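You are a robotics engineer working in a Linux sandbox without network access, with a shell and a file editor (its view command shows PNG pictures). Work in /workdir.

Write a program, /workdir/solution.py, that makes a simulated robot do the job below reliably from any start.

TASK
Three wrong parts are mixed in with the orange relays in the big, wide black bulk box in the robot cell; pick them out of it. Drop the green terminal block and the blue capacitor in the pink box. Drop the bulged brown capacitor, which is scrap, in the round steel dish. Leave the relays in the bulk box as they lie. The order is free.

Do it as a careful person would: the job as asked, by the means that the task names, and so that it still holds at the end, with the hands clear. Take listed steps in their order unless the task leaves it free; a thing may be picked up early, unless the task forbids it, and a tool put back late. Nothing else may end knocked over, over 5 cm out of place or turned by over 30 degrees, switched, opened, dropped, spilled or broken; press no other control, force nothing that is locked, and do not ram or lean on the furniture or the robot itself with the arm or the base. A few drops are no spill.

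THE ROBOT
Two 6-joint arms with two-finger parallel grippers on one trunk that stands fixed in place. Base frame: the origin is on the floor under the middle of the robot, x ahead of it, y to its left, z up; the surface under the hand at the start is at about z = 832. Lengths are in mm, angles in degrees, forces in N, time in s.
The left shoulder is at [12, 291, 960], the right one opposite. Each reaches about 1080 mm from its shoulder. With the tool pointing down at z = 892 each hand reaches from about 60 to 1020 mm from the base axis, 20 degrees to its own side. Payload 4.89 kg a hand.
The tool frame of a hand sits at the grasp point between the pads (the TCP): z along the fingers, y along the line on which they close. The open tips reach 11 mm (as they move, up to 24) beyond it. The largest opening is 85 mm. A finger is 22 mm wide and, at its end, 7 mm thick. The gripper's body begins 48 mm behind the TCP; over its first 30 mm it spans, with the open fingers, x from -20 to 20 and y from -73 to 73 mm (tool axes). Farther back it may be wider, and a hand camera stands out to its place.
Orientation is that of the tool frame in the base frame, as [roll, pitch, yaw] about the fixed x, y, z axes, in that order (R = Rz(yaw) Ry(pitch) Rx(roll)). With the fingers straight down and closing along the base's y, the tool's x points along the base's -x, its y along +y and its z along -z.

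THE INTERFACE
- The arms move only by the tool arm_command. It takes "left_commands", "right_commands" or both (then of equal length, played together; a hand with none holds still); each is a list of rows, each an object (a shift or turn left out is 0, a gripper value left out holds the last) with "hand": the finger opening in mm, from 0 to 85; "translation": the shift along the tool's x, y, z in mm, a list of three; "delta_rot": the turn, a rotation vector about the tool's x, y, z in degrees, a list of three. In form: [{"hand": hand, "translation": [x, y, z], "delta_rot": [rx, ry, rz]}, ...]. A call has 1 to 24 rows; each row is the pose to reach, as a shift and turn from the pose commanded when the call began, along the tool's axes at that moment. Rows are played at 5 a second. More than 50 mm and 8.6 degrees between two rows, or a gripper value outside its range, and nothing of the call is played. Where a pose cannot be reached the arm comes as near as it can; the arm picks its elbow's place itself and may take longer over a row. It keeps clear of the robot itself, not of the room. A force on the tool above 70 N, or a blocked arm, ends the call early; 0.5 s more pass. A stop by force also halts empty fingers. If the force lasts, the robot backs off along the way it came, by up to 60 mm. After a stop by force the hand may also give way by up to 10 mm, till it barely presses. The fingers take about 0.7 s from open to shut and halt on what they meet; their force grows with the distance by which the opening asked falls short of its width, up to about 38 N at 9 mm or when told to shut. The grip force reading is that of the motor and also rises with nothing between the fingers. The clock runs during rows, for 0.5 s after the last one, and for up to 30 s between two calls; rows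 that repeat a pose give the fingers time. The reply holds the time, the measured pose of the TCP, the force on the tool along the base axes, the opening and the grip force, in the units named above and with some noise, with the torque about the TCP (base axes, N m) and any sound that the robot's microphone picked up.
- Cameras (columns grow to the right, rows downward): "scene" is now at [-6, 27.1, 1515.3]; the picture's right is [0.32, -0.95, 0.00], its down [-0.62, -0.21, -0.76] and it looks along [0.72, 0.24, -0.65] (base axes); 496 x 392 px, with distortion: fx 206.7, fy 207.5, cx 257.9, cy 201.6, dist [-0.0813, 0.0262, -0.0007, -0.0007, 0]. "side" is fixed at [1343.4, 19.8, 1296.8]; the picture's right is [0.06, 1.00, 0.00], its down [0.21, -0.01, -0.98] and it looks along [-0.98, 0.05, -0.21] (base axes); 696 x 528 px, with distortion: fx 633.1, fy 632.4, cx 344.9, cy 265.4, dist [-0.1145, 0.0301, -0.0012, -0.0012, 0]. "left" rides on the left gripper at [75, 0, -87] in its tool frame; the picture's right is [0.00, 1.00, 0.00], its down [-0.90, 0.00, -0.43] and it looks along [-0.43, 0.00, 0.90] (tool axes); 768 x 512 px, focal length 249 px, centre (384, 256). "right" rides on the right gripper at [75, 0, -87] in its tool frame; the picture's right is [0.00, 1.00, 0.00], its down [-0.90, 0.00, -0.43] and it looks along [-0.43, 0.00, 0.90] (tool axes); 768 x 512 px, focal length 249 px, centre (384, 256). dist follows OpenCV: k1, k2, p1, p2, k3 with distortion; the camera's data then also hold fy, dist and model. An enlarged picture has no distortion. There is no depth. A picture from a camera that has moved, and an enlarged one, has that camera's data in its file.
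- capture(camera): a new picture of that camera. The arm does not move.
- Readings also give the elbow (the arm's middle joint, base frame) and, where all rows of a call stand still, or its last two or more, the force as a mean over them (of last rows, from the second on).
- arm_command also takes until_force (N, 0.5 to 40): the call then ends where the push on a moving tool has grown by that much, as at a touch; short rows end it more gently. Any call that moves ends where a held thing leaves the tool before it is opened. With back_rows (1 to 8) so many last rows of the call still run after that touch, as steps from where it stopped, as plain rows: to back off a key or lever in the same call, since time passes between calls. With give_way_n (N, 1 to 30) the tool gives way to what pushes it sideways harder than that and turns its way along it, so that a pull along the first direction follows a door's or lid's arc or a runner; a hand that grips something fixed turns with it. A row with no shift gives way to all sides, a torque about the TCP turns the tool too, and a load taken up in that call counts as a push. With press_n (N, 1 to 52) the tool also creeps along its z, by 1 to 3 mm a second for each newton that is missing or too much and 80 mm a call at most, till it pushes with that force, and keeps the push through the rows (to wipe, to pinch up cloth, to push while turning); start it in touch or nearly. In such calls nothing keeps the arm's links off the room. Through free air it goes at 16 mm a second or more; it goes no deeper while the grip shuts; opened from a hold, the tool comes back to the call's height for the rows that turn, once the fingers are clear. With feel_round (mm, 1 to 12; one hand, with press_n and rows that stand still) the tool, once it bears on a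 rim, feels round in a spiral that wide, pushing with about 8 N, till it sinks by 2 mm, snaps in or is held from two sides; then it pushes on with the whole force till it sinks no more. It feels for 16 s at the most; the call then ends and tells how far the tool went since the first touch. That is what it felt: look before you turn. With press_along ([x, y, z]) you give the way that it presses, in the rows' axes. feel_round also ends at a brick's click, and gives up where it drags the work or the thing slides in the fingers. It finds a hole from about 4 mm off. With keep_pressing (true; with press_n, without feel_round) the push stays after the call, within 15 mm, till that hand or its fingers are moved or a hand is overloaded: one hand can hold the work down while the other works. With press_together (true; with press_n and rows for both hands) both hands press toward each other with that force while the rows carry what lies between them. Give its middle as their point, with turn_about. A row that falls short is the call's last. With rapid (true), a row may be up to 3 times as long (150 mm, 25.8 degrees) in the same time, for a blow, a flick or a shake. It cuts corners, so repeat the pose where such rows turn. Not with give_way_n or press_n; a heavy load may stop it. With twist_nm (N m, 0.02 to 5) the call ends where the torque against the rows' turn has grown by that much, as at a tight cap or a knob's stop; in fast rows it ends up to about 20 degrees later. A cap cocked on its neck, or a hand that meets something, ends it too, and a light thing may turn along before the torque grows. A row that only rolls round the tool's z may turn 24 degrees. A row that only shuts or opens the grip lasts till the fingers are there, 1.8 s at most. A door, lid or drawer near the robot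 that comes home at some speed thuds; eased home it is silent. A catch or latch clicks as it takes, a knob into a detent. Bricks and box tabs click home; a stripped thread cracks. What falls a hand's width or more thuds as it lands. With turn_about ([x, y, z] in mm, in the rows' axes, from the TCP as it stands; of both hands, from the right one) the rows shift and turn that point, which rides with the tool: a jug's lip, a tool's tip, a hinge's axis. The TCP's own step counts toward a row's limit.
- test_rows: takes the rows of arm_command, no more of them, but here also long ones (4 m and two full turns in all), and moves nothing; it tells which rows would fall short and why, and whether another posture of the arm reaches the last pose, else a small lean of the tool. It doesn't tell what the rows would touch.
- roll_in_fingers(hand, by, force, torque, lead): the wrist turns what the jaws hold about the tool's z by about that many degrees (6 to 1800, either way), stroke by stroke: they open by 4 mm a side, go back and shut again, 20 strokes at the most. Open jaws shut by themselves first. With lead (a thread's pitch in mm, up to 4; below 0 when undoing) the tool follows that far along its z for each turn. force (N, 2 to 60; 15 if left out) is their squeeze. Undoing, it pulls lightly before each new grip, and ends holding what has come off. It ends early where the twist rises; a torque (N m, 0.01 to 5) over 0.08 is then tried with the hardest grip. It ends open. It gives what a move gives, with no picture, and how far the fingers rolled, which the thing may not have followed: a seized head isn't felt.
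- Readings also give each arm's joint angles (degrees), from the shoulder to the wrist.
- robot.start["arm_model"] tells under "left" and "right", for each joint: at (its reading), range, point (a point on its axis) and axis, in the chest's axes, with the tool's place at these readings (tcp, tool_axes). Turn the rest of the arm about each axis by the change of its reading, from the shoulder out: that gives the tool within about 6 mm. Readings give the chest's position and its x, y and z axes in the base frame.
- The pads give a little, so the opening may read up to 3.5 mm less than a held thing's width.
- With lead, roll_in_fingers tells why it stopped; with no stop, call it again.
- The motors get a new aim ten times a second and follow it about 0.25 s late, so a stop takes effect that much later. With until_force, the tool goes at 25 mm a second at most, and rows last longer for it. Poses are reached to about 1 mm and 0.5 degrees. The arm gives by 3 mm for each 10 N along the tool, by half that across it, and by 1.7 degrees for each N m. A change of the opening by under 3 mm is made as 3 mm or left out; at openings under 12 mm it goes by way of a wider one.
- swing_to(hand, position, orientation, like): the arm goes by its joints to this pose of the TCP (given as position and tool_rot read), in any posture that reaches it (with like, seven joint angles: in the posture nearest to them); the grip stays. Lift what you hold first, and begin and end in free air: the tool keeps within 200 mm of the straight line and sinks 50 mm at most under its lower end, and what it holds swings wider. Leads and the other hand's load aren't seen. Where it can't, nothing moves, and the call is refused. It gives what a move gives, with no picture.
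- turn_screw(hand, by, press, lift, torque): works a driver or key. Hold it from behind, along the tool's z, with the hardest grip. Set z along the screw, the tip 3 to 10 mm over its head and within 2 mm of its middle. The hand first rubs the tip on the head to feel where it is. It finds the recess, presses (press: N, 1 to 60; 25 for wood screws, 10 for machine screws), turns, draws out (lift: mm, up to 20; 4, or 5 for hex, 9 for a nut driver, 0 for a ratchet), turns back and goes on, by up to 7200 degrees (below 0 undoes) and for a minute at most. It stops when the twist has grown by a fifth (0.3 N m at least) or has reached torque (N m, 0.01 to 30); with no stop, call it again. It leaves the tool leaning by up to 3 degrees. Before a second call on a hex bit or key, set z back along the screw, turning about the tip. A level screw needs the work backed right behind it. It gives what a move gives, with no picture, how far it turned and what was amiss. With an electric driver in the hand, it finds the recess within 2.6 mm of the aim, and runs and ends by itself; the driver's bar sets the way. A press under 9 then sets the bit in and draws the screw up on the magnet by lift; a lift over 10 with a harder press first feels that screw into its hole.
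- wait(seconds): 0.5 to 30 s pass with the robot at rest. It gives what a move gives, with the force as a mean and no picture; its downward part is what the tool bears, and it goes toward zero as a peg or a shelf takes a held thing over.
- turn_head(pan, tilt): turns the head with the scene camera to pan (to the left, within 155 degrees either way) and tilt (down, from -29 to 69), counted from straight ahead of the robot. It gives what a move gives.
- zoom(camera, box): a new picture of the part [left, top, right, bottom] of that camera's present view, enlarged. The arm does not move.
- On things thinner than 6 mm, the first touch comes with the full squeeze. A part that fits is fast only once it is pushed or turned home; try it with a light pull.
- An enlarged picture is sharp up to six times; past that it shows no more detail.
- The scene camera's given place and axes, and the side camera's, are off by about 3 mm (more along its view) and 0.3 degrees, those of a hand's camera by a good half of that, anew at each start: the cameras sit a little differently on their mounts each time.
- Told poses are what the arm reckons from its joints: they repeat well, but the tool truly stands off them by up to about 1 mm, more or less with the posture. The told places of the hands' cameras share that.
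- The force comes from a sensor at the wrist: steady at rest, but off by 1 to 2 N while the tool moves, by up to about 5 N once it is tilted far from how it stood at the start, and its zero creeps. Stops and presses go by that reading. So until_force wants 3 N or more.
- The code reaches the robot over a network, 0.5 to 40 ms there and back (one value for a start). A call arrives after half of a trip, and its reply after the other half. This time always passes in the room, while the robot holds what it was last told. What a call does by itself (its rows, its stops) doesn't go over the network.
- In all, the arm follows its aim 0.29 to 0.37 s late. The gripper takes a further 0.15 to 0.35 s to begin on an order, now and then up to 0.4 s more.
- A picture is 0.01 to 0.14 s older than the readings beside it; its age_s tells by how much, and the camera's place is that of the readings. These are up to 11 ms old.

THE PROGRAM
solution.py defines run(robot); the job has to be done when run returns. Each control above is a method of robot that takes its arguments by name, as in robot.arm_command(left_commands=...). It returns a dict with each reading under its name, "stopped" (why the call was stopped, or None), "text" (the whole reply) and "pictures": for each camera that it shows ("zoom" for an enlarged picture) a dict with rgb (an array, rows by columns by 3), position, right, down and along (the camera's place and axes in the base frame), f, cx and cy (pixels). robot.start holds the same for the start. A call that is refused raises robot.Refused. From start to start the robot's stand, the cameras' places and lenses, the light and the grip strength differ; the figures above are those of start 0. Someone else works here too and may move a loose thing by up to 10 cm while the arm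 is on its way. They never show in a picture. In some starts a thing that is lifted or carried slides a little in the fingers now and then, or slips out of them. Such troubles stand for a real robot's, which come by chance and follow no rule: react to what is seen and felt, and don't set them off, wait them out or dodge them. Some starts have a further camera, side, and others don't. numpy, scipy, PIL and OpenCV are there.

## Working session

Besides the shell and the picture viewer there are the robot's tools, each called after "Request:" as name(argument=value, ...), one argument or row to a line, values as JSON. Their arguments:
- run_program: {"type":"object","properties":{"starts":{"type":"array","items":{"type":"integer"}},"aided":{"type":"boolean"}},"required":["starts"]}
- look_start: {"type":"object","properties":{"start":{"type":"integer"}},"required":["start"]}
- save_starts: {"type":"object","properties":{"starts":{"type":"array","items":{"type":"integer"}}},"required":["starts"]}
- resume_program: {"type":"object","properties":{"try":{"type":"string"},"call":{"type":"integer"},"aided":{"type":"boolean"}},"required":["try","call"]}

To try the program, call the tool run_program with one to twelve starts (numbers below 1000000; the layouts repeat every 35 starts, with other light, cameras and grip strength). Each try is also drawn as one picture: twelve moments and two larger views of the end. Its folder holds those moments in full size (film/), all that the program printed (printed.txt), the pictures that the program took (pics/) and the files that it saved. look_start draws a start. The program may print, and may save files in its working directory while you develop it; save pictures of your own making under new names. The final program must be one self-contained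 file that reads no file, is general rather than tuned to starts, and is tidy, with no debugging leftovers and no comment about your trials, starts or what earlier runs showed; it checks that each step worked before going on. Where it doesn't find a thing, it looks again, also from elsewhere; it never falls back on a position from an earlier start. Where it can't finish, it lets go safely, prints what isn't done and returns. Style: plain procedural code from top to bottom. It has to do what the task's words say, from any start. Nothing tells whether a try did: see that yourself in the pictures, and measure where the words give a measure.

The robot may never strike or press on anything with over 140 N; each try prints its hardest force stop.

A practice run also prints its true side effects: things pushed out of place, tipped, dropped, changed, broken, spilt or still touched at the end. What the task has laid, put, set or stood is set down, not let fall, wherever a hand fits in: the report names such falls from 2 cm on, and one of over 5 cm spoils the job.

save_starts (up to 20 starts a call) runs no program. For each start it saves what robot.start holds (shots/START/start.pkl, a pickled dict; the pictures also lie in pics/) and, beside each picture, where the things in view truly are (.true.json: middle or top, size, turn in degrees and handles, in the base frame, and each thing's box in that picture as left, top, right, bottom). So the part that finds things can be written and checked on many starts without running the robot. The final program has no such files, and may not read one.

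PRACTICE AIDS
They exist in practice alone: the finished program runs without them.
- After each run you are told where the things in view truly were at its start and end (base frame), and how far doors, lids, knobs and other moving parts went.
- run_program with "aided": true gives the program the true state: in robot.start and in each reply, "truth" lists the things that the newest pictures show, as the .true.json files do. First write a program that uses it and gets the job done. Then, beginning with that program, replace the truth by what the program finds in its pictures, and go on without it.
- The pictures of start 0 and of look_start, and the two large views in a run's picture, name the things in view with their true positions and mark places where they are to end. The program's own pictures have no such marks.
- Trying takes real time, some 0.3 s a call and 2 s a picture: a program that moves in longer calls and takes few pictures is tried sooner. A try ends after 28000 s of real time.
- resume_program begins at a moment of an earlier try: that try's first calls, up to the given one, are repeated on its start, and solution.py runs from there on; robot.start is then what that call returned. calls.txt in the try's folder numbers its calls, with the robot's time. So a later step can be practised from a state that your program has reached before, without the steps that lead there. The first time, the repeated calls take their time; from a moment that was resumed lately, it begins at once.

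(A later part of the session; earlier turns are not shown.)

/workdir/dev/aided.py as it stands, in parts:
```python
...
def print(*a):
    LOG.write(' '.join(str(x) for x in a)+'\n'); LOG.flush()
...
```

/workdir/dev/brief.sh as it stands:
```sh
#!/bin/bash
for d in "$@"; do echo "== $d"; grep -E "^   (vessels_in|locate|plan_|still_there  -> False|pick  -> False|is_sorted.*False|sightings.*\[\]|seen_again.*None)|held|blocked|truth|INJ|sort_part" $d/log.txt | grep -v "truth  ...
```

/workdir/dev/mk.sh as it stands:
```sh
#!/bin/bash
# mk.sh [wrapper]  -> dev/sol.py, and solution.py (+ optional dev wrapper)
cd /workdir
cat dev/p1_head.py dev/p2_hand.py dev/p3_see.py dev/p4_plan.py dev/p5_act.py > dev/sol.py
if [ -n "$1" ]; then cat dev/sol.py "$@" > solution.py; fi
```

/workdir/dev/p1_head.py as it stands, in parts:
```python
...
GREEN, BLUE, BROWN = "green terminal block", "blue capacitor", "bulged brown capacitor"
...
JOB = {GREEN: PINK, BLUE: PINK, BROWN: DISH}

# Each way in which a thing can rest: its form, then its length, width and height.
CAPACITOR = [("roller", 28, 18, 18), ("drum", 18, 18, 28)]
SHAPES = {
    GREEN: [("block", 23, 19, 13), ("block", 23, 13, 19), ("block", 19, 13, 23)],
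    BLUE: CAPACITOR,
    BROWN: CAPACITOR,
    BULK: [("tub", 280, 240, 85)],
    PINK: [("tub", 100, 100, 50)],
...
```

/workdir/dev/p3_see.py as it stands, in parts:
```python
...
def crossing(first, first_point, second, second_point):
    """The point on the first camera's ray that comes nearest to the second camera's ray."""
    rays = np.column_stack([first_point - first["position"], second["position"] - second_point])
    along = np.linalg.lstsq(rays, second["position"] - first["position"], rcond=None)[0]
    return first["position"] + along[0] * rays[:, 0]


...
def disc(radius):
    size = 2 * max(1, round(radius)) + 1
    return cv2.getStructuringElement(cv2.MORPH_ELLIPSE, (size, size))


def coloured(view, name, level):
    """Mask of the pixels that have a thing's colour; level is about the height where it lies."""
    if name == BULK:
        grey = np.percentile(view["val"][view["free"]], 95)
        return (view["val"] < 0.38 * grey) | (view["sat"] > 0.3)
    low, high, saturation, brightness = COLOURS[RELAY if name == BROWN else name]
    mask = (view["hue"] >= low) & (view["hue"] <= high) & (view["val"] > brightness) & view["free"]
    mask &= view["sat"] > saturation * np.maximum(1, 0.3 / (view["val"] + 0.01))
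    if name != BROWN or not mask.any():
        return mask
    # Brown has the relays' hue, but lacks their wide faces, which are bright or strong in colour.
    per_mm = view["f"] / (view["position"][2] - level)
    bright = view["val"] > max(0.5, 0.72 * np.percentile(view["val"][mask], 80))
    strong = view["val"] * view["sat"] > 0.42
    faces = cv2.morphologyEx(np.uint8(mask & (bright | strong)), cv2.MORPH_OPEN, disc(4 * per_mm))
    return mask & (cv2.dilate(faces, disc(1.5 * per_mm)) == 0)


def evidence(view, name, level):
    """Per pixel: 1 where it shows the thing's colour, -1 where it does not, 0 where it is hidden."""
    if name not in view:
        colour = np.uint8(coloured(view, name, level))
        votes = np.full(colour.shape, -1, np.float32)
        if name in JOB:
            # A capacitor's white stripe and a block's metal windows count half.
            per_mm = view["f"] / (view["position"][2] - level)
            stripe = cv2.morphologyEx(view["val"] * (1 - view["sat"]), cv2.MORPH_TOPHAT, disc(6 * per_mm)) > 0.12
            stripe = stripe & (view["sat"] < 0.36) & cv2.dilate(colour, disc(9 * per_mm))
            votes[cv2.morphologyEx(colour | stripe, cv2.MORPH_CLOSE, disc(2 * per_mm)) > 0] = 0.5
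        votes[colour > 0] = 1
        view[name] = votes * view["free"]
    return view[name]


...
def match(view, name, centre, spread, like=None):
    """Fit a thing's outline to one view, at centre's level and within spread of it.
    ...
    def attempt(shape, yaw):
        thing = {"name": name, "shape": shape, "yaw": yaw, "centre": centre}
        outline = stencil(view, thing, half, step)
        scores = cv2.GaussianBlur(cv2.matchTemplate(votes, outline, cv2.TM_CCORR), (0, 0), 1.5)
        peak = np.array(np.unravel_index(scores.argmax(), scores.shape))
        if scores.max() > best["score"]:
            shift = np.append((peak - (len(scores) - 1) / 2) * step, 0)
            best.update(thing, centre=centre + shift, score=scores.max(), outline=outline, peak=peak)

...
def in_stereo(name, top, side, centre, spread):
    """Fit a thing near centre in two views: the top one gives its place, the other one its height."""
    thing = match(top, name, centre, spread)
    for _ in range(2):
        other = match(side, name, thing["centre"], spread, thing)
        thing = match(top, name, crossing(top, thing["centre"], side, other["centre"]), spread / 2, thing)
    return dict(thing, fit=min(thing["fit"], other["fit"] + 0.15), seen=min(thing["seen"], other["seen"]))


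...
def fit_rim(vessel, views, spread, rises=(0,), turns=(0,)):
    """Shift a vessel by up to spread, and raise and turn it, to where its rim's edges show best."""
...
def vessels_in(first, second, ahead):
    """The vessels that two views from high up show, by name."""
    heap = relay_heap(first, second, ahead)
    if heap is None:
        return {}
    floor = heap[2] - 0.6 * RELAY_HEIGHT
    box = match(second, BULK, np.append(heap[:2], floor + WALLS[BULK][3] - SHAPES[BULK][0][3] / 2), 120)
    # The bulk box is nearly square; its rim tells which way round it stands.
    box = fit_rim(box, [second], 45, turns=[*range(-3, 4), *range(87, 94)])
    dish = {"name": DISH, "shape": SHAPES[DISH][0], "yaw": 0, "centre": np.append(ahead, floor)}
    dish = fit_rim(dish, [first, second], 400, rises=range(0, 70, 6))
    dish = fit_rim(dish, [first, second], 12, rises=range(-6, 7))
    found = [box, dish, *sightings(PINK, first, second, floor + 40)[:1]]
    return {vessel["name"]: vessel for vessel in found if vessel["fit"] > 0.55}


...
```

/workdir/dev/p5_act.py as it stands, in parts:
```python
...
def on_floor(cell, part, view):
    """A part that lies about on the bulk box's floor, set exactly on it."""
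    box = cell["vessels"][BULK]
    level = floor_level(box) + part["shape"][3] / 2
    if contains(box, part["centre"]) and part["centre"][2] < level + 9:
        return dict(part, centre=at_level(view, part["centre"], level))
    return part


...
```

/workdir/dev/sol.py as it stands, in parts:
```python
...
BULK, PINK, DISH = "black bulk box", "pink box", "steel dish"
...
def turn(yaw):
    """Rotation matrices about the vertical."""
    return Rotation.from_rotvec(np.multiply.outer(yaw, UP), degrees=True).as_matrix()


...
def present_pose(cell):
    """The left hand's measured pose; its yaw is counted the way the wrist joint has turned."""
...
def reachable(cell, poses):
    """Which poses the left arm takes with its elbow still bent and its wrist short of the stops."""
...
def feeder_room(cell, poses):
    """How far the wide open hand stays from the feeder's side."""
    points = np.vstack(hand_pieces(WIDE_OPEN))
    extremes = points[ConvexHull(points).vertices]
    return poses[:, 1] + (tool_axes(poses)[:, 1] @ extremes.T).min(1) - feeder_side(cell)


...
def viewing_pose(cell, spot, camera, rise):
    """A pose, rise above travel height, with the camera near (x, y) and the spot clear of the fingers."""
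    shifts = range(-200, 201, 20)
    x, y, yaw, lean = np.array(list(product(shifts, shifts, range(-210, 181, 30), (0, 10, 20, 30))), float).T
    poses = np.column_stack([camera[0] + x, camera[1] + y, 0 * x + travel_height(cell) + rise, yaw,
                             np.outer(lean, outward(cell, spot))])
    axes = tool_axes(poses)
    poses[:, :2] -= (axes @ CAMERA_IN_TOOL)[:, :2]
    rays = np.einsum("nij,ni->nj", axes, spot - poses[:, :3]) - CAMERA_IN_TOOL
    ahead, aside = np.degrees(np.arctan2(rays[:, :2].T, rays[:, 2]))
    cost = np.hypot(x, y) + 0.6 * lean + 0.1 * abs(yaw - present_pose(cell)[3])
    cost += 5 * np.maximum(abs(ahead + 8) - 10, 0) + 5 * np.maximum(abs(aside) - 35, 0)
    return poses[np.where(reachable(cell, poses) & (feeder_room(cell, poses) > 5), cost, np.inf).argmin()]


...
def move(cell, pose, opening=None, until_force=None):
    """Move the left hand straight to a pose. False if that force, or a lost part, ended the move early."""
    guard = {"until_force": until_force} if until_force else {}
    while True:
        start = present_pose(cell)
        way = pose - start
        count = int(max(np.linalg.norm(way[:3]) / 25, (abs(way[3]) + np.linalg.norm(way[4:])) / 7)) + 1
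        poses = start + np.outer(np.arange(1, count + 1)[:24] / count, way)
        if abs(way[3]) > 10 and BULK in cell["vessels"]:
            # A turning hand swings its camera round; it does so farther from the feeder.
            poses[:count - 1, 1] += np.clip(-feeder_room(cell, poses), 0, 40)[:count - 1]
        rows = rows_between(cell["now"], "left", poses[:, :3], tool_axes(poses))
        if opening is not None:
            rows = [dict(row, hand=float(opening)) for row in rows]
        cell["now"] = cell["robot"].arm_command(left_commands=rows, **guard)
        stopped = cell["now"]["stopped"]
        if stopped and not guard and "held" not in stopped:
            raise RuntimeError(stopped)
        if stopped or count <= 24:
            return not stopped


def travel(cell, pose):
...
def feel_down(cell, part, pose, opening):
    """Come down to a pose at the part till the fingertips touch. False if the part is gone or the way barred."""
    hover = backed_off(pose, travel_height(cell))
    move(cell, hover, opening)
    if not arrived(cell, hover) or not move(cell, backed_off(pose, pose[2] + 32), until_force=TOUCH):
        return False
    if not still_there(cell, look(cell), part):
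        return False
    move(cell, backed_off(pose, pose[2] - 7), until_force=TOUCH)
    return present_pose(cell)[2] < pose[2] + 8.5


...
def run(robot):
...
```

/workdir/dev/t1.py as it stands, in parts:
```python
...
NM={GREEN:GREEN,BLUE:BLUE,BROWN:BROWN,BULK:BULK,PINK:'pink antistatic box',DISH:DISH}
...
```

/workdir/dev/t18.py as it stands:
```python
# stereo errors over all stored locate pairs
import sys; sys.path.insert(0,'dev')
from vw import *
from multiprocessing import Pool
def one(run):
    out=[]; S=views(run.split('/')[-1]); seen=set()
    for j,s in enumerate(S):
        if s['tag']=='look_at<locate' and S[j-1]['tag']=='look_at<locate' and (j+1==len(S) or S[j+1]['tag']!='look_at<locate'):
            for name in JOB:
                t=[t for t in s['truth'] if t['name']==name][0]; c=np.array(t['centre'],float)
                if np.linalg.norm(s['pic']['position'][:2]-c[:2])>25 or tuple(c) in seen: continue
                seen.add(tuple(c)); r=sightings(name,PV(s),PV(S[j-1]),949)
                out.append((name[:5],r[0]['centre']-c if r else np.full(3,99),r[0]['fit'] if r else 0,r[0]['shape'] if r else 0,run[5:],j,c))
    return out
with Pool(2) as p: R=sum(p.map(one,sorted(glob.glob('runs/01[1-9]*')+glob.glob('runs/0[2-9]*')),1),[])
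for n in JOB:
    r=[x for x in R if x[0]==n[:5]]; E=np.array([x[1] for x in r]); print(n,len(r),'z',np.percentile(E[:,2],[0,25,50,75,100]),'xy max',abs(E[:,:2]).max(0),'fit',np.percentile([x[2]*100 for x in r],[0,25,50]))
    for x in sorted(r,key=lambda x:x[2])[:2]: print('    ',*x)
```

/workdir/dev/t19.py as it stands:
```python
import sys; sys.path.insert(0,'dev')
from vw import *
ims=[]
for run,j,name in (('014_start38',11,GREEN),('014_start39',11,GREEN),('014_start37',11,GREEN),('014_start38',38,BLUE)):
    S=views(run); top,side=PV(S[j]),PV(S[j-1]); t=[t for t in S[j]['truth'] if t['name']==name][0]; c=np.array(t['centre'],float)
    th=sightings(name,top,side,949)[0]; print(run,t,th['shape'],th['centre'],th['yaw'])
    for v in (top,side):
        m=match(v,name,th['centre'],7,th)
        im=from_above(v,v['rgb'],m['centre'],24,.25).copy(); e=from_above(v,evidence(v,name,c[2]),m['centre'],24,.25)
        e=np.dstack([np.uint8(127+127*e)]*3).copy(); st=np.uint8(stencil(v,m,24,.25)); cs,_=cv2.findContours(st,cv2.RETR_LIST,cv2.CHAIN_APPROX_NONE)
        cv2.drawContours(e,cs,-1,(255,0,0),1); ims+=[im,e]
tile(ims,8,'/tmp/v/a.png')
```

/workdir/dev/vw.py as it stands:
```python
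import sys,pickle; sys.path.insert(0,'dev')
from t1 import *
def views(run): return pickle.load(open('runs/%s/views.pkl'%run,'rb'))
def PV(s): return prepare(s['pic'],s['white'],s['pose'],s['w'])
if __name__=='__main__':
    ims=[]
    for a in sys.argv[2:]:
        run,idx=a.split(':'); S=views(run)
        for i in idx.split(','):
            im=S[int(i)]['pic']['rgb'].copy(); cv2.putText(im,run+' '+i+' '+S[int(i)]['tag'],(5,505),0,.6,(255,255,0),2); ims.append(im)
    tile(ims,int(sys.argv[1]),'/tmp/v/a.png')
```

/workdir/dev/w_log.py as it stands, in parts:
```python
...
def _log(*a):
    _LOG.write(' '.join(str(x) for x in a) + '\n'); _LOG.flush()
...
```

View /tmp/v/a.png

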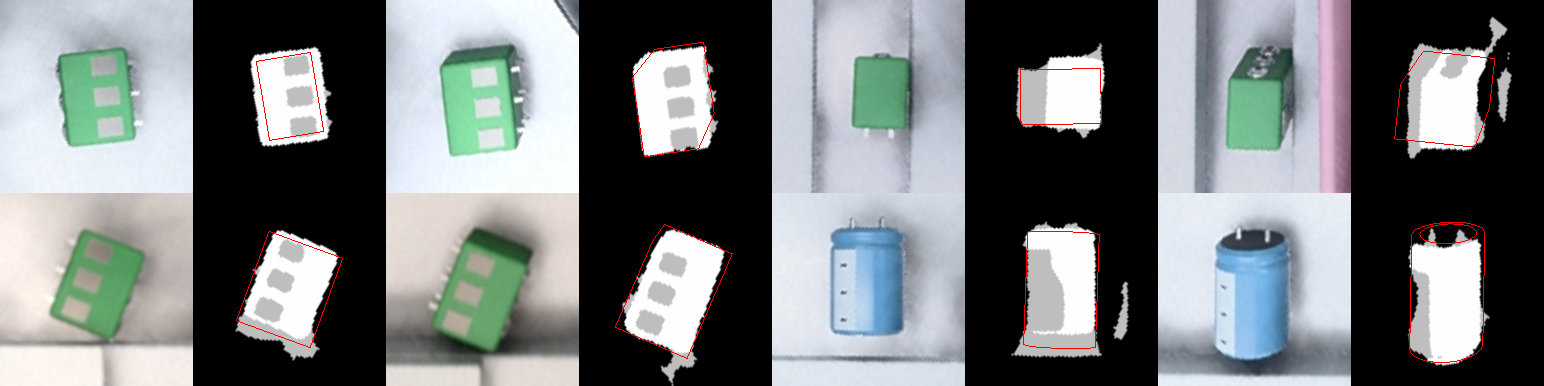

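```bash
cd /workdir && python3 - <<'EOF'
def sub(p,a,b):
    s=open(p).read(); assert s.count(a)==1,(p,a,s.count(a)); open(p,'w').write(s.replace(a,b))
sub('dev/p3_see.py','''cv2.dilate(colour, disc(9 * per_mm))''','''cv2.morphologyEx(colour, cv2.MORPH_CLOSE, disc(14 * per_mm))''')
sub('dev/p3_see.py','''    for _ in range(2):
        other = match(side, name, thing["centre"], spread, thing)
        thing = match(top, name, crossing(top, thing["centre"], side, other["centre"]), spread / 2, thing)
''','''    for _ in range(2):
        other = match(side, name, thing["centre"], spread, like=thing)
        thing = match(top, name, crossing(top, thing["centre"], side, other["centre"]), spread / 2)
''')
EOF
dev/mk.sh; python3 dev/t18.py; python3 dev/t19.py | cut -c1-10,140-; python3 dev/t11.py runs/011_* runs/013* runs/014_start39 | sed 's/np.float64//g' | sed -n '1,5p;12,16p'
```

```text
green terminal block 15 z [-8.2  0.8  1.4  2.3  7. ] xy max [2.8 2.7] fit [79.2 89.7 91.5]
     green [1.7 0.7 2.6] 0.79191128506197 ('block', 19, 13, 23) 014_start39 11 [847.  57. 955.]
     green [-0.3 -2.7  0.8] 0.8026315789473685 ('block', 23, 13, 19) 014_start38 11 [679.  37. 942.]
blue capacitor 25 z [-5.4 -3.1 -0.2  0.3 99. ] xy max [99. 99.] fit [ 0.  84.1 86.5]
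     blue  [99 99 99] 0 0 014_start38 38 [715. 142. 953.]
     blue  [-1.3 -0.2  2.3] 0.7255237280889268 ('roller', 28, 18, 18) 014_start37 68 [693. -38. 945.]
bulged brown capacitor 13 z [-5.2 -4.2 -2.3 -1.7 -0.7] xy max [3.4 2. ] fit [77.  87.4 88.9]
     bulge [-1.2 -0.7 -1.6] 0.7696267696267697 ('roller', 28, 18, 18) 014_start37 99 [762.   2. 945.]
     bulge [ 1.5  0.9 -1. ] 0.8605251829530779 ('roller', 28, 18, 18) 011_start19 16 [ 689. -185.  949.]
014_start3op_z': [936.0, 949.0]} ('block', 23, 13, 19) [678.7  34.3 942.8] 9
014_start3p_z': [944.0, 967.0]} ('block', 19, 13, 23) [848.7  57.7 957.6] -1
014_start3p_z': [944.0, 957.0]} ('block', 23, 19, 13) [719.9  62.1 951.8] -20
stereo
((0.53), (0.14), '014_start39', 22, 'bulge', array([ 642. , -166.6,  984.1]))
((0.44), (0.07), '014_start39', 4, 'bulge', array([ 858.9, -226.1,  890.4]))
((0.42), (1.0), '014_start39', 22, 'bulge', array([ 780.1, -150.3,  945.1]))
((0.41), (1.0), '014_start39', 26, 'bulge', array([ 779.3, -151.6,  944.6]))
glimpseTraceback (most recent call last):
  File "/workdir/dev/t19.py", line 6, in <module>
    th=sightings(name,top,side,949)[0]; print(run,t,th['shape'],th['centre'],th['yaw'])
       ~~~~~~~~~~~~~~~~~~~~~~~~~~~~^^^
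IndexError: list index out of range
```

View /tmp/v/a.png

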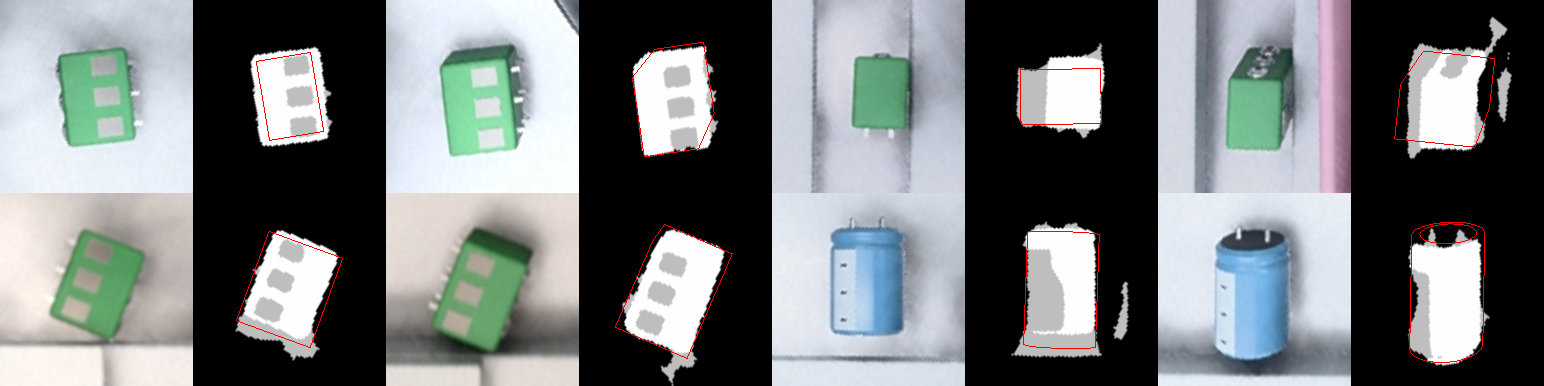

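```bash
cd /workdir && python3 - <<'EOF'
def sub(p,a,b):
    s=open(p).read(); assert s.count(a)==1,(p,a,s.count(a)); open(p,'w').write(s.replace(a,b))
s=open('dev/p3_see.py').read()
i=s.index('        if name in JOB:\n            # A capacitor\'s white'); j=s.index('        votes[colour > 0] = 1')
s=s[:i]+'''        per_mm = view["f"] / (view["position"][2] - level)
        if name == GREEN:
            # The block's metal windows count half, and so does a capacitor's white stripe.
            votes[cv2.morphologyEx(colour, cv2.MORPH_CLOSE, disc(3 * per_mm)) > 0] = 0.5
        if name in (BLUE, BROWN):
            stripe = cv2.morphologyEx(view["val"] * (1 - view["sat"]), cv2.MORPH_TOPHAT, disc(6 * per_mm)) > 0.12
            stripe = stripe & (view["sat"] < 0.36) & cv2.dilate(colour, disc(9 * per_mm))
            votes[cv2.morphologyEx(colour | stripe, cv2.MORPH_CLOSE, disc(1.5 * per_mm)) > 0] = 0.5
'''+s[j:]
open('dev/p3_see.py','w').write(s)
sub('dev/p3_see.py','''        peak = np.array(np.unravel''','''        scores *= 1 if shape == SHAPES[name][0] else 0.85
        peak = np.array(np.unravel''')
sub('dev/p1_head.py','# Each way in which a thing can rest: its form','# Each way in which a thing can rest, the likeliest first: its form')
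EOF
dev/mk.sh; python3 dev/t18.py; python3 dev/t19.py | cut -c1-11,140-
```

```text
green terminal block 15 z [-8.2  0.9  1.4  2.8  7. ] xy max [2.8 2.7] fit [79.2 89.6 91.1]
     green [1.7 0.7 2.6] 0.7915309446254072 ('block', 19, 13, 23) 014_start39 11 [847.  57. 955.]
     green [-0.1  0.1  4.1] 0.8133439237490071 ('block', 23, 19, 13) 014_start37 11 [720.  62. 950.]
blue capacitor 25 z [-7.  -2.5 -1.1 -0.2  1. ] xy max [3.3 2.3] fit [83.1 87.3 90.4]
     blue  [-0.4 -1.1 -1.9] 0.8307626392459297 ('roller', 28, 18, 18) 014_start37 68 [693. -38. 945.]
     blue  [ 3.2 -0.8  0.5] 0.840957674219752 ('roller', 28, 18, 18) 014_start39 26 [ 627. -288.  949.]
bulged brown capacitor 13 z [-6.  -3.7 -3.1 -2.5 -0.7] xy max [3.3 2. ] fit [86.9 90.  91.2]
     bulge [-2.4  1.1 -2.2] 0.8694560669456067 ('roller', 28, 18, 18) 014_start37 99 [762.   2. 945.]
     bulge [ 1.   0.9 -1. ] 0.8807378807378807 ('roller', 28, 18, 18) 011_start19 16 [ 689. -185.  949.]
014_start38op_z': [936.0, 949.0]} ('block', 23, 19, 13) [678.7  34.3 942.8] 3
014_start39p_z': [944.0, 967.0]} ('block', 19, 13, 23) [848.7  57.7 957.6] -1
014_start37p_z': [944.0, 957.0]} ('block', 23, 19, 13) [719.9  62.1 954.1] -20
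014_start38[942.0, 964.0]} ('roller', 28, 18, 18) [717.9 140.7 947.1] -2
```

```bash
cd /workdir && sed -i 's/part\["centre"\]\[2\] < level + 9/part["centre"][2] < level + 10/' dev/p5_act.py && cat > dev/w_shift.py <<'EOF'

# fault injection: the vessel is not where the program believes it to be
_deliver, _INJ = deliver, {}
def deliver(cell, name, width):
    if 'rng' not in _INJ: _INJ['rng'] = np.random.default_rng(int(cell['robot'].start['pictures']['left']['rgb'].sum()))
    a = _INJ['rng'].uniform(0, 360); d = _INJ['rng'].uniform(50, 100) * turn(a)[:, 0]
    v = cell['vessels'][JOB[name]]; cell['vessels'][JOB[name]] = dict(v, centre=v['centre'] + d, yaw=v['yaw'] + _INJ['rng'].uniform(-25, 25))
    _log('   INJ shift', d)
    return _deliver(cell, name, width)
EOF
dev/mk.sh dev/w_log.py dev/w_shift.py
```

```text
(no output)
```

Request:
run_program(
  starts=[40,41,42],
  aided=true,
)

```text
start 40: the program ran to its end; ended at 165 s after 83 calls; force stops 0; side effects: none; picture: runs/015_start40/film.png
truly, at the start (base frame, mm): green terminal block middle [680.0, -120.0, 946.0], turned 90.0 degrees; pink antistatic box middle [758.0, 178.0, 988.0], turned 90.0 degrees; blue capacitor middle [634.0, -160.0, 949.0], turned 90.0 degrees; bulged brown capacitor middle [689.0, -185.0, 949.0], turned 90.0 degrees; steel dish middle [620.0, 50.0, 969.0], turned 90.0 degrees; orange relay middle [600.0, -255.0, 947.0], turned 171.0 degrees; orange relay middle [595.0, -93.0, 947.0], turned 4.0 degrees; orange relay middle [661.0, -259.0, 947.0], turned -113.0 degrees
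truly, at the end (base frame, mm): green terminal block middle [770.0, 176.0, 972.0], turned -180.0 degrees; pink antistatic box middle [758.0, 178.0, 988.0], turned 90.0 degrees; blue capacitor middle [734.0, 174.0, 978.0], turned 89.0 degrees; bulged brown capacitor middle [608.0, 49.0, 957.0], turned 91.0 degrees; steel dish middle [620.0, 50.0, 969.0], turned 90.0 degrees; orange relay middle [739.0, -90.0, 947.0], turned -152.0 degrees; orange relay middle [595.0, -93.0, 947.0], turned 4.0 degrees; orange relay middle [794.0, -103.0, 947.0], turned 148.0 degrees; narrow white tray middle [870.0, 100.0, 953.0], turned 90.0 degrees; orange relay middle [743.0, -130.0, 947.0], turned -89.0 degrees; black bulk box middle [700.0, -175.0, 978.0], turned 90.0 degrees; orange relay middle [790.0, -151.0, 947.0], turned 177.0 degrees; orange relay middle [785.0, -197.0, 947.0], turned -112.0 degrees; orange relay middle [754.0, -221.0, 947.0], turned -98.0 degrees; orange relay middle [724.0, -232.0, 947.0], turned 96.0 degrees; orange relay middle [805.0, -229.0, 947.0], turned 64.0 degrees
All three parts are sorted.

start 41: the program ran to its end; ended at 144 s after 79 calls; force stops 0; side effects: none; picture: runs/015_start41/film.png
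truly, at the start (base frame, mm): green terminal block middle [680.0, -70.0, 946.0], turned 90.0 degrees; pink antistatic box middle [758.0, 228.0, 988.0], turned 90.0 degrees; blue capacitor middle [634.0, -110.0, 949.0], turned 90.0 degrees; bulged brown capacitor middle [689.0, -135.0, 949.0], turned 90.0 degrees; steel dish middle [620.0, 100.0, 969.0], turned 90.0 degrees; orange relay middle [600.0, -204.0, 947.0], turned 171.0 degrees; orange relay middle [661.0, -208.0, 947.0], turned -113.0 degrees; orange relay middle [596.0, -42.0, 947.0], turned 4.0 degrees; orange relay middle [698.0, -202.0, 947.0], turned -75.0 degrees; black bulk box middle [700.0, -125.0, 978.0], turned 90.0 degrees; orange relay middle [724.0, -182.0, 947.0], turned 96.0 degrees
truly, at the end (base frame, mm): green terminal block middle [772.0, 227.0, 972.0], turned 91.0 degrees; pink antistatic box middle [758.0, 228.0, 988.0], turned 90.0 degrees; blue capacitor middle [739.0, 229.0, 978.0], turned 89.0 degrees; bulged brown capacitor middle [618.0, 100.0, 957.0], turned 109.0 degrees; steel dish middle [620.0, 100.0, 969.0], turned 90.0 degrees; narrow white tray middle [870.0, 150.0, 953.0], turned 90.0 degrees; orange relay middle [739.0, -39.0, 947.0], turned -152.0 degrees; orange relay middle [596.0, -42.0, 947.0], turned 4.0 degrees; orange relay middle [794.0, -52.0, 947.0], turned 148.0 degrees; orange relay middle [743.0, -80.0, 947.0], turned -89.0 degrees; black bulk box middle [700.0, -125.0, 978.0], turned 90.0 degrees; orange relay middle [790.0, -101.0, 947.0], turned 177.0 degrees; orange relay middle [785.0, -147.0, 947.0], turned -112.0 degrees; white frame tray middle [870.0, 385.0, 954.0], turned 91.0 degrees; orange relay middle [754.0, -171.0, 947.0], turned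 -98.0 degrees; orange relay middle [724.0, -182.0, 947.0], turned 96.0 degrees
All three parts are sorted.

start 42: the program ran to its end; ended at 161 s after 83 calls; force stops 0; side effects: none; picture: runs/015_start42/film.png
truly, at the start (base frame, mm): green terminal block middle [730.0, -170.0, 946.0], turned 90.0 degrees; pink antistatic box middle [808.0, 128.0, 988.0], turned 90.0 degrees; blue capacitor middle [684.0, -210.0, 949.0], turned 90.0 degrees; bulged brown capacitor middle [739.0, -235.0, 949.0], turned 90.0 degrees; steel dish middle [670.0, 0.0, 969.0], turned 90.0 degrees; orange relay middle [650.0, -305.0, 947.0], turned 171.0 degrees; orange relay middle [645.0, -143.0, 947.0], turned 4.0 degrees; orange relay middle [711.0, -309.0, 947.0], turned -113.0 degrees; black bulk box middle [750.0, -225.0, 978.0], turned 90.0 degrees; orange relay middle [748.0, -302.0, 947.0], turned -75.0 degrees; orange relay middle [773.0, -282.0, 947.0], turned 96.0 degrees; orange relay middle [801.0, -309.0, 947.0], turned -11.0 degrees; orange relay middle [804.0, -271.0, 947.0], turned -98.0 degrees; orange relay middle [793.0, -180.0, 947.0], turned -89.0 degrees; orange relay middle [789.0, -140.0, 947.0], turned -152.0 degrees
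truly, at the end (base frame, mm): green terminal block middle [835.0, 128.0, 971.0], turned 2.0 degrees; pink antistatic box middle [808.0, 128.0, 988.0], turned 90.0 degrees; blue capacitor middle [800.0, 128.0, 977.0], turned -86.0 degrees; bulged brown capacitor middle [688.0, 4.0, 957.0], turned -76.0 degrees; steel dish middle [670.0, 0.0, 969.0], turned 90.0 degrees; orange relay middle [789.0, -140.0, 947.0], turned -152.0 degrees; orange relay middle [645.0, -143.0, 947.0], turned 4.0 degrees; narrow white tray middle [920.0, 50.0, 953.0], turned 90.0 degrees; orange relay middle [844.0, -153.0, 947.0], turned 148.0 degrees; orange relay middle [793.0, -180.0, 947.0], turned -89.0 degrees; black bulk box middle [750.0, -225.0, 978.0], turned 90.0 degrees; orange relay middle [840.0, -201.0, 947.0], turned 177.0 degrees; orange relay middle [835.0, -247.0, 947.0], turned -112.0 degrees; orange relay middle [804.0, -271.0, 947.0], turned -98.0 degrees; orange relay middle [773.0, -282.0, 947.0], turned 96.0 degrees; orange relay middle [855.0, -279.0, 947.0], turned 64.0 degrees
All three parts are sorted.
```

```bash
cd /workdir && for r in runs/015_*; do echo == $r; grep -E "vessels_in|INJ|seen_again  -> (<pink|<steel|None)|still_there  -> False" $r/log.txt | sed -E -e "s/\('[a-z]*', [0-9, ]*\) //g" -e 's/  +/ /g' | cut -c1-330; done
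```

```text
== runs/015_start40
 vessels_in -> {<black [ 694.4 -175.4 979. ] yaw 0 fit 0.87 seen 1.00 err [-5.6 -0.4 1. ]>, <steel [617.5 48. 968.5] yaw 0 fit 0.88 seen 0.00 err [-2.5 -2. -0.5]>, <pink [754.6 177.4 982.6] yaw -92 fit 0.97 seen 1.00 err [-3.4 -0.6 -5.4]>} (12.1s)
 INJ shift [-89.6 22.9 0. ]
 seen_again -> None (0.2s)
 vessels_in -> {<black [ 693.7 -176.4 980. ] yaw 0 fit 0.78 seen 0.98 err [-6.3 -1.4 2. ]>, <steel [617.5 48. 968.5] yaw 0 fit 0.87 seen 0.00 err [-2.5 -2. -0.5]>, <pink [753.6 176.8 984. ] yaw -92 fit 0.97 seen 1.00 err [-4.4 -1.2 -4. ]>} (8.0s)
 seen_again -> <pink [753.6 175.9 984. ] yaw -90 fit 0.89 seen 0.89 err [-4.4 -2.1 -4. ]> (0.3s)
 seen_again -> <pink [757.2 176.8 984. ] yaw -90 fit 0.94 seen 1.00 err [-0.8 -1.2 -4. ]> (0.2s)
 INJ shift [-34.3 -36.8 0. ]
 seen_again -> <pink [752. 183.6 984. ] yaw -91 fit 0.76 seen 0.61 err [-6. 5.6 -4. ]> (0.3s)
 seen_again -> <pink [753.8 175.4 984. ] yaw -89 fit 0.81 seen 0.66 err [-4.2 -2.6 -4. ]> (0.2s)
 seen_again -> <pink [757.5 177.2 984. ] yaw -90 fit 0.88 seen 1.00 err [-0.5 -0.8 -4. ]> (0.2s)
 INJ shift [-85.4 35.5 0. ]
 seen_again -> None (0.0s)
 vessels_in -> {<black [ 694.3 -176.2 978.9] yaw 0 fit 0.80 seen 0.98 err [-5.7 -1.2 0.9]>, <steel [617.5 48. 967.4] yaw 0 fit 0.88 seen 0.00 err [-2.5 -2. -1.6]>, <pink [756.2 177.6 980.8] yaw -90 fit 0.91 seen 0.99 err [-1.8 -0.4 -7.2]>} (8.1s)
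 seen_again -> <steel [617.5 49.5 967.4] yaw 0 fit 0.51 seen 0.00 err [-2.5 -0.5 -1.6]> (0.0s)
 seen_again -> <steel [617.5 49.5 967.4] yaw 0 fit 0.89 seen 0.00 err [-2.5 -0.5 -1.6]> (0.0s)
== runs/015_start41
 vessels_in -> {<black [ 696.3 -126.5 979.8] yaw 0 fit 0.91 seen 1.00 err [-3.7 -1.5 1.8]>, <steel [619. 99. 968.3] yaw 0 fit 0.85 seen 0.00 err [-1. -1. -0.7]>, <pink [754.9 225.5 987.3] yaw -92 fit 0.96 seen 1.00 err [-3.1 -2.5 -0.7]>} (11.1s)
 INJ shift [ 2.1 -63.9 0. ]
 seen_again -> <pink [756.1 235.2 987.3] yaw -94 fit 0.90 seen 0.85 err [-1.9 7.2 -0.7]> (0.3s)
 seen_again -> <pink [754.2 226.1 987.3] yaw -90 fit 0.91 seen 0.89 err [-3.8 -1.9 -0.7]> (0.2s)
 seen_again -> <pink [758.8 227.9 987.3] yaw -90 fit 0.94 seen 1.00 err [ 0.8 -0.1 -0.7]> (0.3s)
 INJ shift [-70.5 -2.3 0. ]
 seen_again -> None (0.2s)
 vessels_in -> {<black [ 696.3 -126.5 980. ] yaw 0 fit 0.79 seen 0.97 err [-3.7 -1.5 2. ]>, <steel [619. 99. 968.5] yaw 0 fit 0.85 seen 0.00 err [-1. -1. -0.5]>, <pink [755.2 225.5 986.7] yaw -92 fit 0.91 seen 1.00 err [-2.8 -2.5 -1.3]>} (8.0s)
 seen_again -> <pink [755.2 227.3 986.7] yaw -90 fit 0.80 seen 0.68 err [-2.8 -0.7 -1.3]> (0.3s)
 seen_again -> <pink [758.9 227.3 986.7] yaw -90 fit 0.90 seen 1.00 err [ 0.9 -0.7 -1.3]> (0.3s)
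 INJ shift [ 8.1 61.5 0. ]
 seen_again -> <steel [619.6 100.5 968.3] yaw 18 fit 0.88 seen 0.00 err [-0.4 0.5 -0.7]> (0.0s)
 seen_again -> <steel [618.1 99. 968.3] yaw 18 fit 0.58 seen 0.00 err [-1.9 -1. -0.7]> (0.0s)
 seen_again -> <steel [619.6 100.5 968.3] yaw 18 fit 0.90 seen 0.00 err [-0.4 0.5 -0.7]> (0.0s)
== runs/015_start42
 vessels_in -> {<black [ 743.2 -223.4 984.1] yaw 0 fit 0.80 seen 0.96 err [-6.8 1.6 6.1]>, <steel [668.5 0. 970.6] yaw 0 fit 0.88 seen 0.00 err [-1.5 0. 1.6]>, <pink [805.9 127.1 985.6] yaw -90 fit 0.96 seen 1.00 err [-2.1 -0.9 -2.4]>} (11.3s)
 INJ shift [-20. 70.4 0. ]
 seen_again -> <pink [808.7 116.7 985.6] yaw -86 fit 0.95 seen 0.95 err [ 0.7 -11.3 -2.4]> (0.3s)
 seen_again -> <pink [806.8 130.3 985.6] yaw -91 fit 0.97 seen 0.92 err [-1.2 2.3 -2.4]> (0.2s)
 seen_again -> <pink [806.8 127.6 985.6] yaw -89 fit 0.97 seen 0.90 err [-1.2 -0.4 -2.4]> (0.3s)
 seen_again -> <pink [808.7 127.6 985.6] yaw -90 fit 0.95 seen 0.99 err [ 0.7 -0.4 -2.4]> (0.3s)
 INJ shift [ 33.9 -55.8 0. ]
 seen_again -> <pink [804.4 138.1 985.6] yaw -90 fit 0.90 seen 0.97 err [-3.6 10.1 -2.4]> (0.3s)
 seen_again -> <pink [805.3 126.3 985.6] yaw -88 fit 0.84 seen 0.70 err [-2.7 -1.7 -2.4]> (0.2s)
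 seen_again -> <pink [806.2 128.1 985.6] yaw -89 fit 0.83 seen 0.67 err [-1.8 0.1 -2.4]> (0.2s)
 seen_again -> <pink [809. 128.1 985.6] yaw -90 fit 0.92 seen 0.99 err [ 1. 0.1 -2.4]> (0.2s)
 INJ shift [ 21. -86.1 0. ]
 seen_again -> <steel [670. -0.6 970.6] yaw 12 fit 0.86 seen 0.00 err [-0. -0.6 1.6]> (0.0s)
 seen_again -> <steel [668.5 -0.6 970.6] yaw 12 fit 0.57 seen 0.00 err [-1.5 -0.6 1.6]> (0.0s)
 seen_again -> <steel [670. 0.9 970.6] yaw 12 fit 0.87 seen 0.00 err [-0. 0.9 1.6]> (0.0s)
```

```bash
cd /workdir && cat > dev/t20.py <<'EOF'
import sys; sys.path.insert(0,'dev')
from vw import *
from multiprocessing import Pool
def one(run):
    S=views(run.split('/')[-1]); a,b=PV(S[0]),PV(S[1]); T={t['name']:np.array(t['centre'],float) for s in S[::-1] for t in s['truth']}
    F=vessels_in(a,b,np.array([700,0.])); v=F[BULK]
    r=fit_rim(v,[a,b],9,rises=range(-10,11))
    p=fit_rim(F[PINK],[a,b],9,rises=range(-10,11))
    return run,'heap',v['centre']-T[BULK],'rim',r['centre']-T[BULK],round(float(r['fit']),2),'dish',F[DISH]['centre']-T[DISH],'pink',F[PINK]['centre']-T[NM[PINK]],p['centre']-T[NM[PINK]]
with Pool(2) as p:
    for r in p.map(one,sys.argv[1:],1): print(*r)
EOF
python3 dev/t20.py runs/01[345]_*
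```

```text
runs/013_start36 heap [-3.  -0.5 -2.3] rim [-4.5  1.  -0.3] 0.79 dish [ 0.  -1.5 -3.8] pink [-0.9 -1.2 -5.6] [-2.4 -1.2 -5.6]
runs/014_start37 heap [-5.3  0.9  5.3] rim [-3.8  0.9  2.3] 0.84 dish [-1.   1.  -0.2] pink [-2.3  2.7 -3.2] [ 0.7  2.7 -4.2]
runs/014_start38 heap [-4.1  0.4  0.9] rim [-2.6  0.4 -0.1] 0.86 dish [-1.  -1.  -1.6] pink [-4.4 -2.  -0.8] [ 0.1  1.  -5.8]
runs/014_start39 heap [-5.6 -0.4  1.3] rim [-5.6 -0.4  1.3] 0.79 dish [-1.5 -1.5 -1.2] pink [-3.9 -2.6 -2. ] [-5.4 -2.6 -2. ]
runs/015_start40 heap [-5.6 -0.4  1. ] rim [-5.6 -0.4  2. ] 0.84 dish [-2.5 -2.  -0.5] pink [-3.4 -0.6 -5.4] [-6.4 -3.6 -1.4]
runs/015_start41 heap [-3.7 -1.5  1.8] rim [-3.7 -0.   0.8] 0.88 dish [-1.  -1.  -0.7] pink [-3.1 -2.5 -0.7] [-4.6 -4.   0.3]
runs/015_start42 heap [-6.8  1.6  6.1] rim [-3.8  1.6  3.1] 0.78 dish [-1.5  0.   1.6] pink [-2.1 -0.9 -2.4] [-0.6  0.6 -4.4]
```

```bash
cd /workdir && python3 - <<'EOF'
def sub(p,a,b):
    s=open(p).read(); assert s.count(a)==1,(p,a,s.count(a)); open(p,'w').write(s.replace(a,b))
sub('dev/p3_see.py','''*range(87, 94)])
''','''*range(87, 94)])
    box = fit_rim(box, [first, second], 9, rises=range(-10, 11))
''')
sub('dev/p5_act.py','pose[2] - 7)','pose[2] - 9)')
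sub('dev/p5_act.py','''    while True:
        start''','''    for _ in range(4):
        start''')
sub('dev/p5_act.py','''        if stopped or count <= 24:
            return not stopped
''','''        if stopped or count <= 24:
            return not stopped
    raise RuntimeError("the arm does not get to where it is sent")
''')
sub('dev/p4_plan.py','''    return poses[np.where(reachable(cell, poses) & (feeder_room(cell, poses) > 5), cost, np.inf).argmin()]
''','''    usable = reachable(cell, poses) & (feeder_room(cell, poses) > 5)
    return poses[usable][cost[usable].argmin()] if usable.any() else present_pose(cell)
''')
EOF
dev/mk.sh dev/w_log.py; awk 'length>120{print FILENAME": "FNR": "length}' dev/p?_*.py; python3 -m pyflakes dev/sol.py 2>&1 | head; sed -n '/^# -* moving and looking/,$p' dev/sol.py
```

```text
dev/p3_see.py: 213: 123
python3.13: No module named pyflakes
# ---------------------------------------------------------------- moving and looking

def rows_between(reading, side, positions, axes):
    """Rows of arm_command that lead a hand from its measured pose through these poses."""
    start = measured_axes(reading, side)
    shifts = (positions - reading[side + "_position"]) @ start
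    turns = Rotation.from_matrix(start.T @ axes).as_rotvec(degrees=True)
    return [{"translation": shift.tolist(), "delta_rot": turned.tolist()} for shift, turned in zip(shifts, turns)]


def move(cell, pose, opening=None, until_force=None):
    """Move the left hand straight to a pose. False if that force, or a lost part, ended the move early."""
    guard = {"until_force": until_force} if until_force else {}
    for _ in range(4):
        start = present_pose(cell)
        way = pose - start
        count = int(max(np.linalg.norm(way[:3]) / 25, (abs(way[3]) + np.linalg.norm(way[4:])) / 7)) + 1
        poses = start + np.outer(np.arange(1, count + 1)[:24] / count, way)
        if abs(way[3]) > 10 and BULK in cell["vessels"]:
            # A turning hand swings its camera round; it does so farther from the feeder.
            poses[:count - 1, 1] += np.clip(-feeder_room(cell, poses), 0, 40)[:count - 1]
        rows = rows_between(cell["now"], "left", poses[:, :3], tool_axes(poses))
        if opening is not None:
            rows = [dict(row, hand=float(opening)) for row in rows]
        cell["now"] = cell["robot"].arm_command(left_commands=rows, **guard)
        stopped = cell["now"]["stopped"]
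        if stopped and not guard and "held" not in stopped:
            raise RuntimeError(stopped)
        if stopped or count <= 24:
            return not stopped
    raise RuntimeError("the arm does not get to where it is sent")


def travel(cell, pose):
    """Move to a pose, also if a held part is lost on the way."""
    if not move(cell, pose):
        move(cell, pose)


def arrived(cell, pose, within=3):
    return np.abs(present_pose(cell) - pose).max() < within


def set_fingers(cell, opening):
    """Open or shut the left hand where it stands."""
    cell["now"] = cell["robot"].arm_command(left_commands=[{"hand": float(opening)}] * 3)


def holding(cell, width=None):
    """Do the fingers press on something, and is it about that wide?"""
    opening = cell["now"]["left_gripper_width"]
    return cell["now"]["left_gripper_force"] > 10 and (opening > 8 if width is None else abs(opening - width) < 4.5)


def withdraw(cell):
    """Draw the hand back along its fingers to travel height."""
    if present_pose(cell)[2] < travel_height(cell) - 3:
        travel(cell, backed_off(present_pose(cell), travel_height(cell)))


def park_right_arm(cell):
    """Lift the right hand and draw it back, out of the left arm's way."""
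    for goal in ([*cell["now"]["right_position"][:2], RIGHT_HAND_PARKED[2]], RIGHT_HAND_PARKED):
        positions = np.linspace(cell["now"]["right_position"], goal, 11)[1:]
        axes = np.tile(measured_axes(cell["now"], "right"), (10, 1, 1))
        cell["now"] = cell["robot"].arm_command(right_commands=rows_between(cell["now"], "right", positions, axes))
        if cell["now"]["stopped"]:
            raise RuntimeError(cell["now"]["stopped"])


def look(cell, enlarged=False):
    """A new view from the left hand's camera."""
    if enlarged:
        picture = cell["robot"].zoom(camera="left", box=AHEAD_OF_FINGERS)["pictures"]["zoom"]
    else:
        picture = cell["robot"].capture(camera="left")["pictures"]["left"]
    if "white" not in cell:
        cell["white"] = white_point(picture["rgb"])
    return prepare(picture, cell["white"], present_pose(cell), cell["now"]["left_gripper_width"])


def look_at(cell, spot, offset=(0, 0), rise=0):
    """Open the empty hand and view a spot from above, with the camera about that far aside."""
    move(cell, viewing_pose(cell, spot, spot[:2] + offset, rise), WIDE_OPEN)
    return look(cell, enlarged=True)


def survey(cell, wanted):
    """View the cell from one pair of lookouts after another till the wanted vessels are found."""
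    wanted = set(wanted)
    for pair in LOOKOUTS:
        views = []
        for pose in np.array(pair, float):
            travel(cell, pose)
            views.append(look(cell))
        found = vessels_in(*views, np.mean(pair, 0)[:2] + [70, 30])
        cell["vessels"].update({name: found[name] for name in wanted & set(found)})
        wanted -= set(found)
        if not wanted:
            return True
    return False


def follow_vessel(cell, name, view):
    """Bring a vessel's place up to date from a view, or failing that by a new survey."""
    vessel = seen_again(cell["vessels"][name], view)
    if vessel:
        cell["vessels"][name] = vessel
    return bool(vessel) or survey(cell, [name])


# ---------------------------------------------------------------- the job

def likely_spots(cell, name):
    """Search from high up, the bulk box first and then all round, and yield where the part seems to lie."""
    level = floor_level(cell["vessels"][BULK]) + SHAPES[name][0][3] / 2
    box = cell["vessels"][BULK]["centre"][:2]
    between = np.mean([vessel["centre"][:2] for vessel in cell["vessels"].values()], 0)
    for place in [box, between, box + [-60, 0], box + [60, 0], *(between + list(product((-200, 0, 120), (-120, 160))))]:
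        view = look_at(cell, np.append(place, level), (-60, 0), rise=110)
        if place is box and not follow_vessel(cell, BULK, view):
            return
        spots = [part["centre"] for part in glimpses(view, name, level)]
        yield from [spot for spot in spots if np.linalg.norm(spot[:2] - place) < 220][:2]
        if name in cell["let go at"]:
            yield np.append(cell["let go at"].pop(name), level)


def locate(cell, name):
    """Find a part in two close views, one of them from right above. Returns it and that view, or None."""
    for spot in likely_spots(cell, name):
        for _ in range(3):
            box = cell["vessels"][BULK]
            aside = box["centre"][:2] - spot[:2]
            if not contains(box, spot) or np.linalg.norm(aside) < 60:
                aside = -outward(cell, spot)
            side = look_at(cell, spot, 90 * aside / np.linalg.norm(aside))
            top = look_at(cell, spot)
            parts = sightings(name, top, side, spot[2])
            if not parts:
                break
            if np.linalg.norm(parts[0]["centre"] - spot) < 20:
                return on_floor(cell, parts[0], top), top
            spot = parts[0]["centre"]
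    return None


def on_floor(cell, part, view):
    """A part that lies about on the bulk box's floor, set exactly on it."""
    box = cell["vessels"][BULK]
    level = floor_level(box) + part["shape"][3] / 2
    if contains(box, part["centre"]) and part["centre"][2] < level + 10:
        return dict(part, centre=at_level(view, part["centre"], level))
    return part


def feel_down(cell, part, pose, opening):
    """Come down to a pose at the part till the fingertips touch. False if the part is gone or the way barred."""
    hover = backed_off(pose, travel_height(cell))
    move(cell, hover, opening)
    if not arrived(cell, hover) or not move(cell, backed_off(pose, pose[2] + 32), until_force=TOUCH):
        return False
    if not still_there(cell, look(cell), part):
        return False
    move(cell, backed_off(pose, pose[2] - 9), until_force=TOUCH)
    return present_pose(cell)[2] < pose[2] + 8.5


def slide(cell, part, pose, way):
    """Draw a part along the floor under the shut fingertips."""
    if feel_down(cell, part, pose, 0):
        pressed = present_pose(cell) - [0, 0, 1.5, 0, 0, 0]
        move(cell, pressed)
        move(cell, pressed + [*way, 0, 0, 0], until_force=2 * TOUCH)
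    withdraw(cell)


def pick(cell, part, pose, opening, width):
    """Grip a part just above the floor and lift it. True if it is held."""
    held = feel_down(cell, part, pose, opening)
    if held:
        low = present_pose(cell)
        move(cell, backed_off(low, low[2] + 0.4 + finger_length(width) - finger_length(opening)))
        cell["taken at"] = present_pose(cell), opening
        set_fingers(cell, 0)
        held = holding(cell, width)
        if not held:
            set_fingers(cell, opening)
    withdraw(cell)
    return held and holding(cell, width)


def deliver(cell, name, width):
    """Carry the held part to its vessel, make sure that it is below, and let go low inside it."""
    for _ in range(5):
        aimed = release_pose(cell, name)
        if aimed is None or not move(cell, backed_off(aimed, travel_height(cell))):
            break
        if not holding(cell, width) or not follow_vessel(cell, JOB[name], look(cell)):
            break
        pose = release_pose(cell, name)
        if pose is None or np.linalg.norm(pose[:3] - aimed[:3]) > 12:
            continue
        if not move(cell, backed_off(pose, travel_height(cell))):
            break
        move(cell, pose, until_force=TOUCH)
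        if present_pose(cell)[2] < pose[2] + 15:
            set_fingers(cell, width + 9)
            break
        withdraw(cell)
    cell["let go at"][name] = present_pose(cell)[:2]
    withdraw(cell)


def put_back(cell):
    """If the hand still holds something, lay it down where it was taken."""
    if holding(cell):
        pose, opening = cell["taken at"]
        withdraw(cell)
        move(cell, backed_off(pose, travel_height(cell)))
        move(cell, backed_off(pose, pose[2] + 2), until_force=TOUCH)
        set_fingers(cell, opening)
    withdraw(cell)


def is_sorted(cell, name):
    """Look straight down into a part's vessel: does the part lie in it?"""
    view = look_at(cell, cell["vessels"][JOB[name]]["centre"])
    vessel = seen_again(cell["vessels"][JOB[name]], view)
    if not vessel:
        return False
    cell["vessels"][JOB[name]] = vessel
    level = floor_level(vessel) + SHAPES[name][0][3] / 2
    return any(contains(vessel, part["centre"]) for part in glimpses(view, name, level))


def sort_part(cell, name):
    """Bring one part to its vessel, starting over after any mishap. True once it is seen there."""
    for _ in range(10):
        found = locate(cell, name)
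        if not found:
            return False
        part, view = found
        if contains(cell["vessels"][JOB[name]], part["centre"]):
            return True
        gaps = neighbour_gaps(view, part)
        grasp = plan_grasp(cell, part, gaps)
        plan = grasp or plan_slide(cell, part, gaps)
        if not plan:
            return False
        cell["tried"].append((part["centre"], plan[0][3]))
        if not grasp:
            slide(cell, part, *plan)
        elif pick(cell, part, *grasp):
            deliver(cell, name, cell["now"]["left_gripper_width"])
            put_back(cell)
            if is_sorted(cell, name):
                return True
    return False


def run(robot):
    cell = {"robot": robot, "now": robot.start, "arm": measure_arm(robot.start),
            "vessels": {}, "tried": [], "let go at": {}}
    to_do = list(JOB)
    try:
        park_right_arm(cell)
        if not survey(cell, WALLS):
            print("Not found:", ", ".join(name for name in WALLS if name not in cell["vessels"]))
        for name in 2 * list(JOB):
            if name in to_do and {BULK, JOB[name]} <= set(cell["vessels"]) and sort_part(cell, name):
                to_do.remove(name)
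    except (RuntimeError, robot.Refused) as trouble:
        print("Stopped:", trouble)
        if cell["vessels"]:
            with suppress(RuntimeError, robot.Refused):
                put_back(cell)
    for name in to_do:
        print(f"Not done: the {name} is not seen in the {JOB[name]}.")
    if not to_do:
        print("All three parts are sorted.")
```

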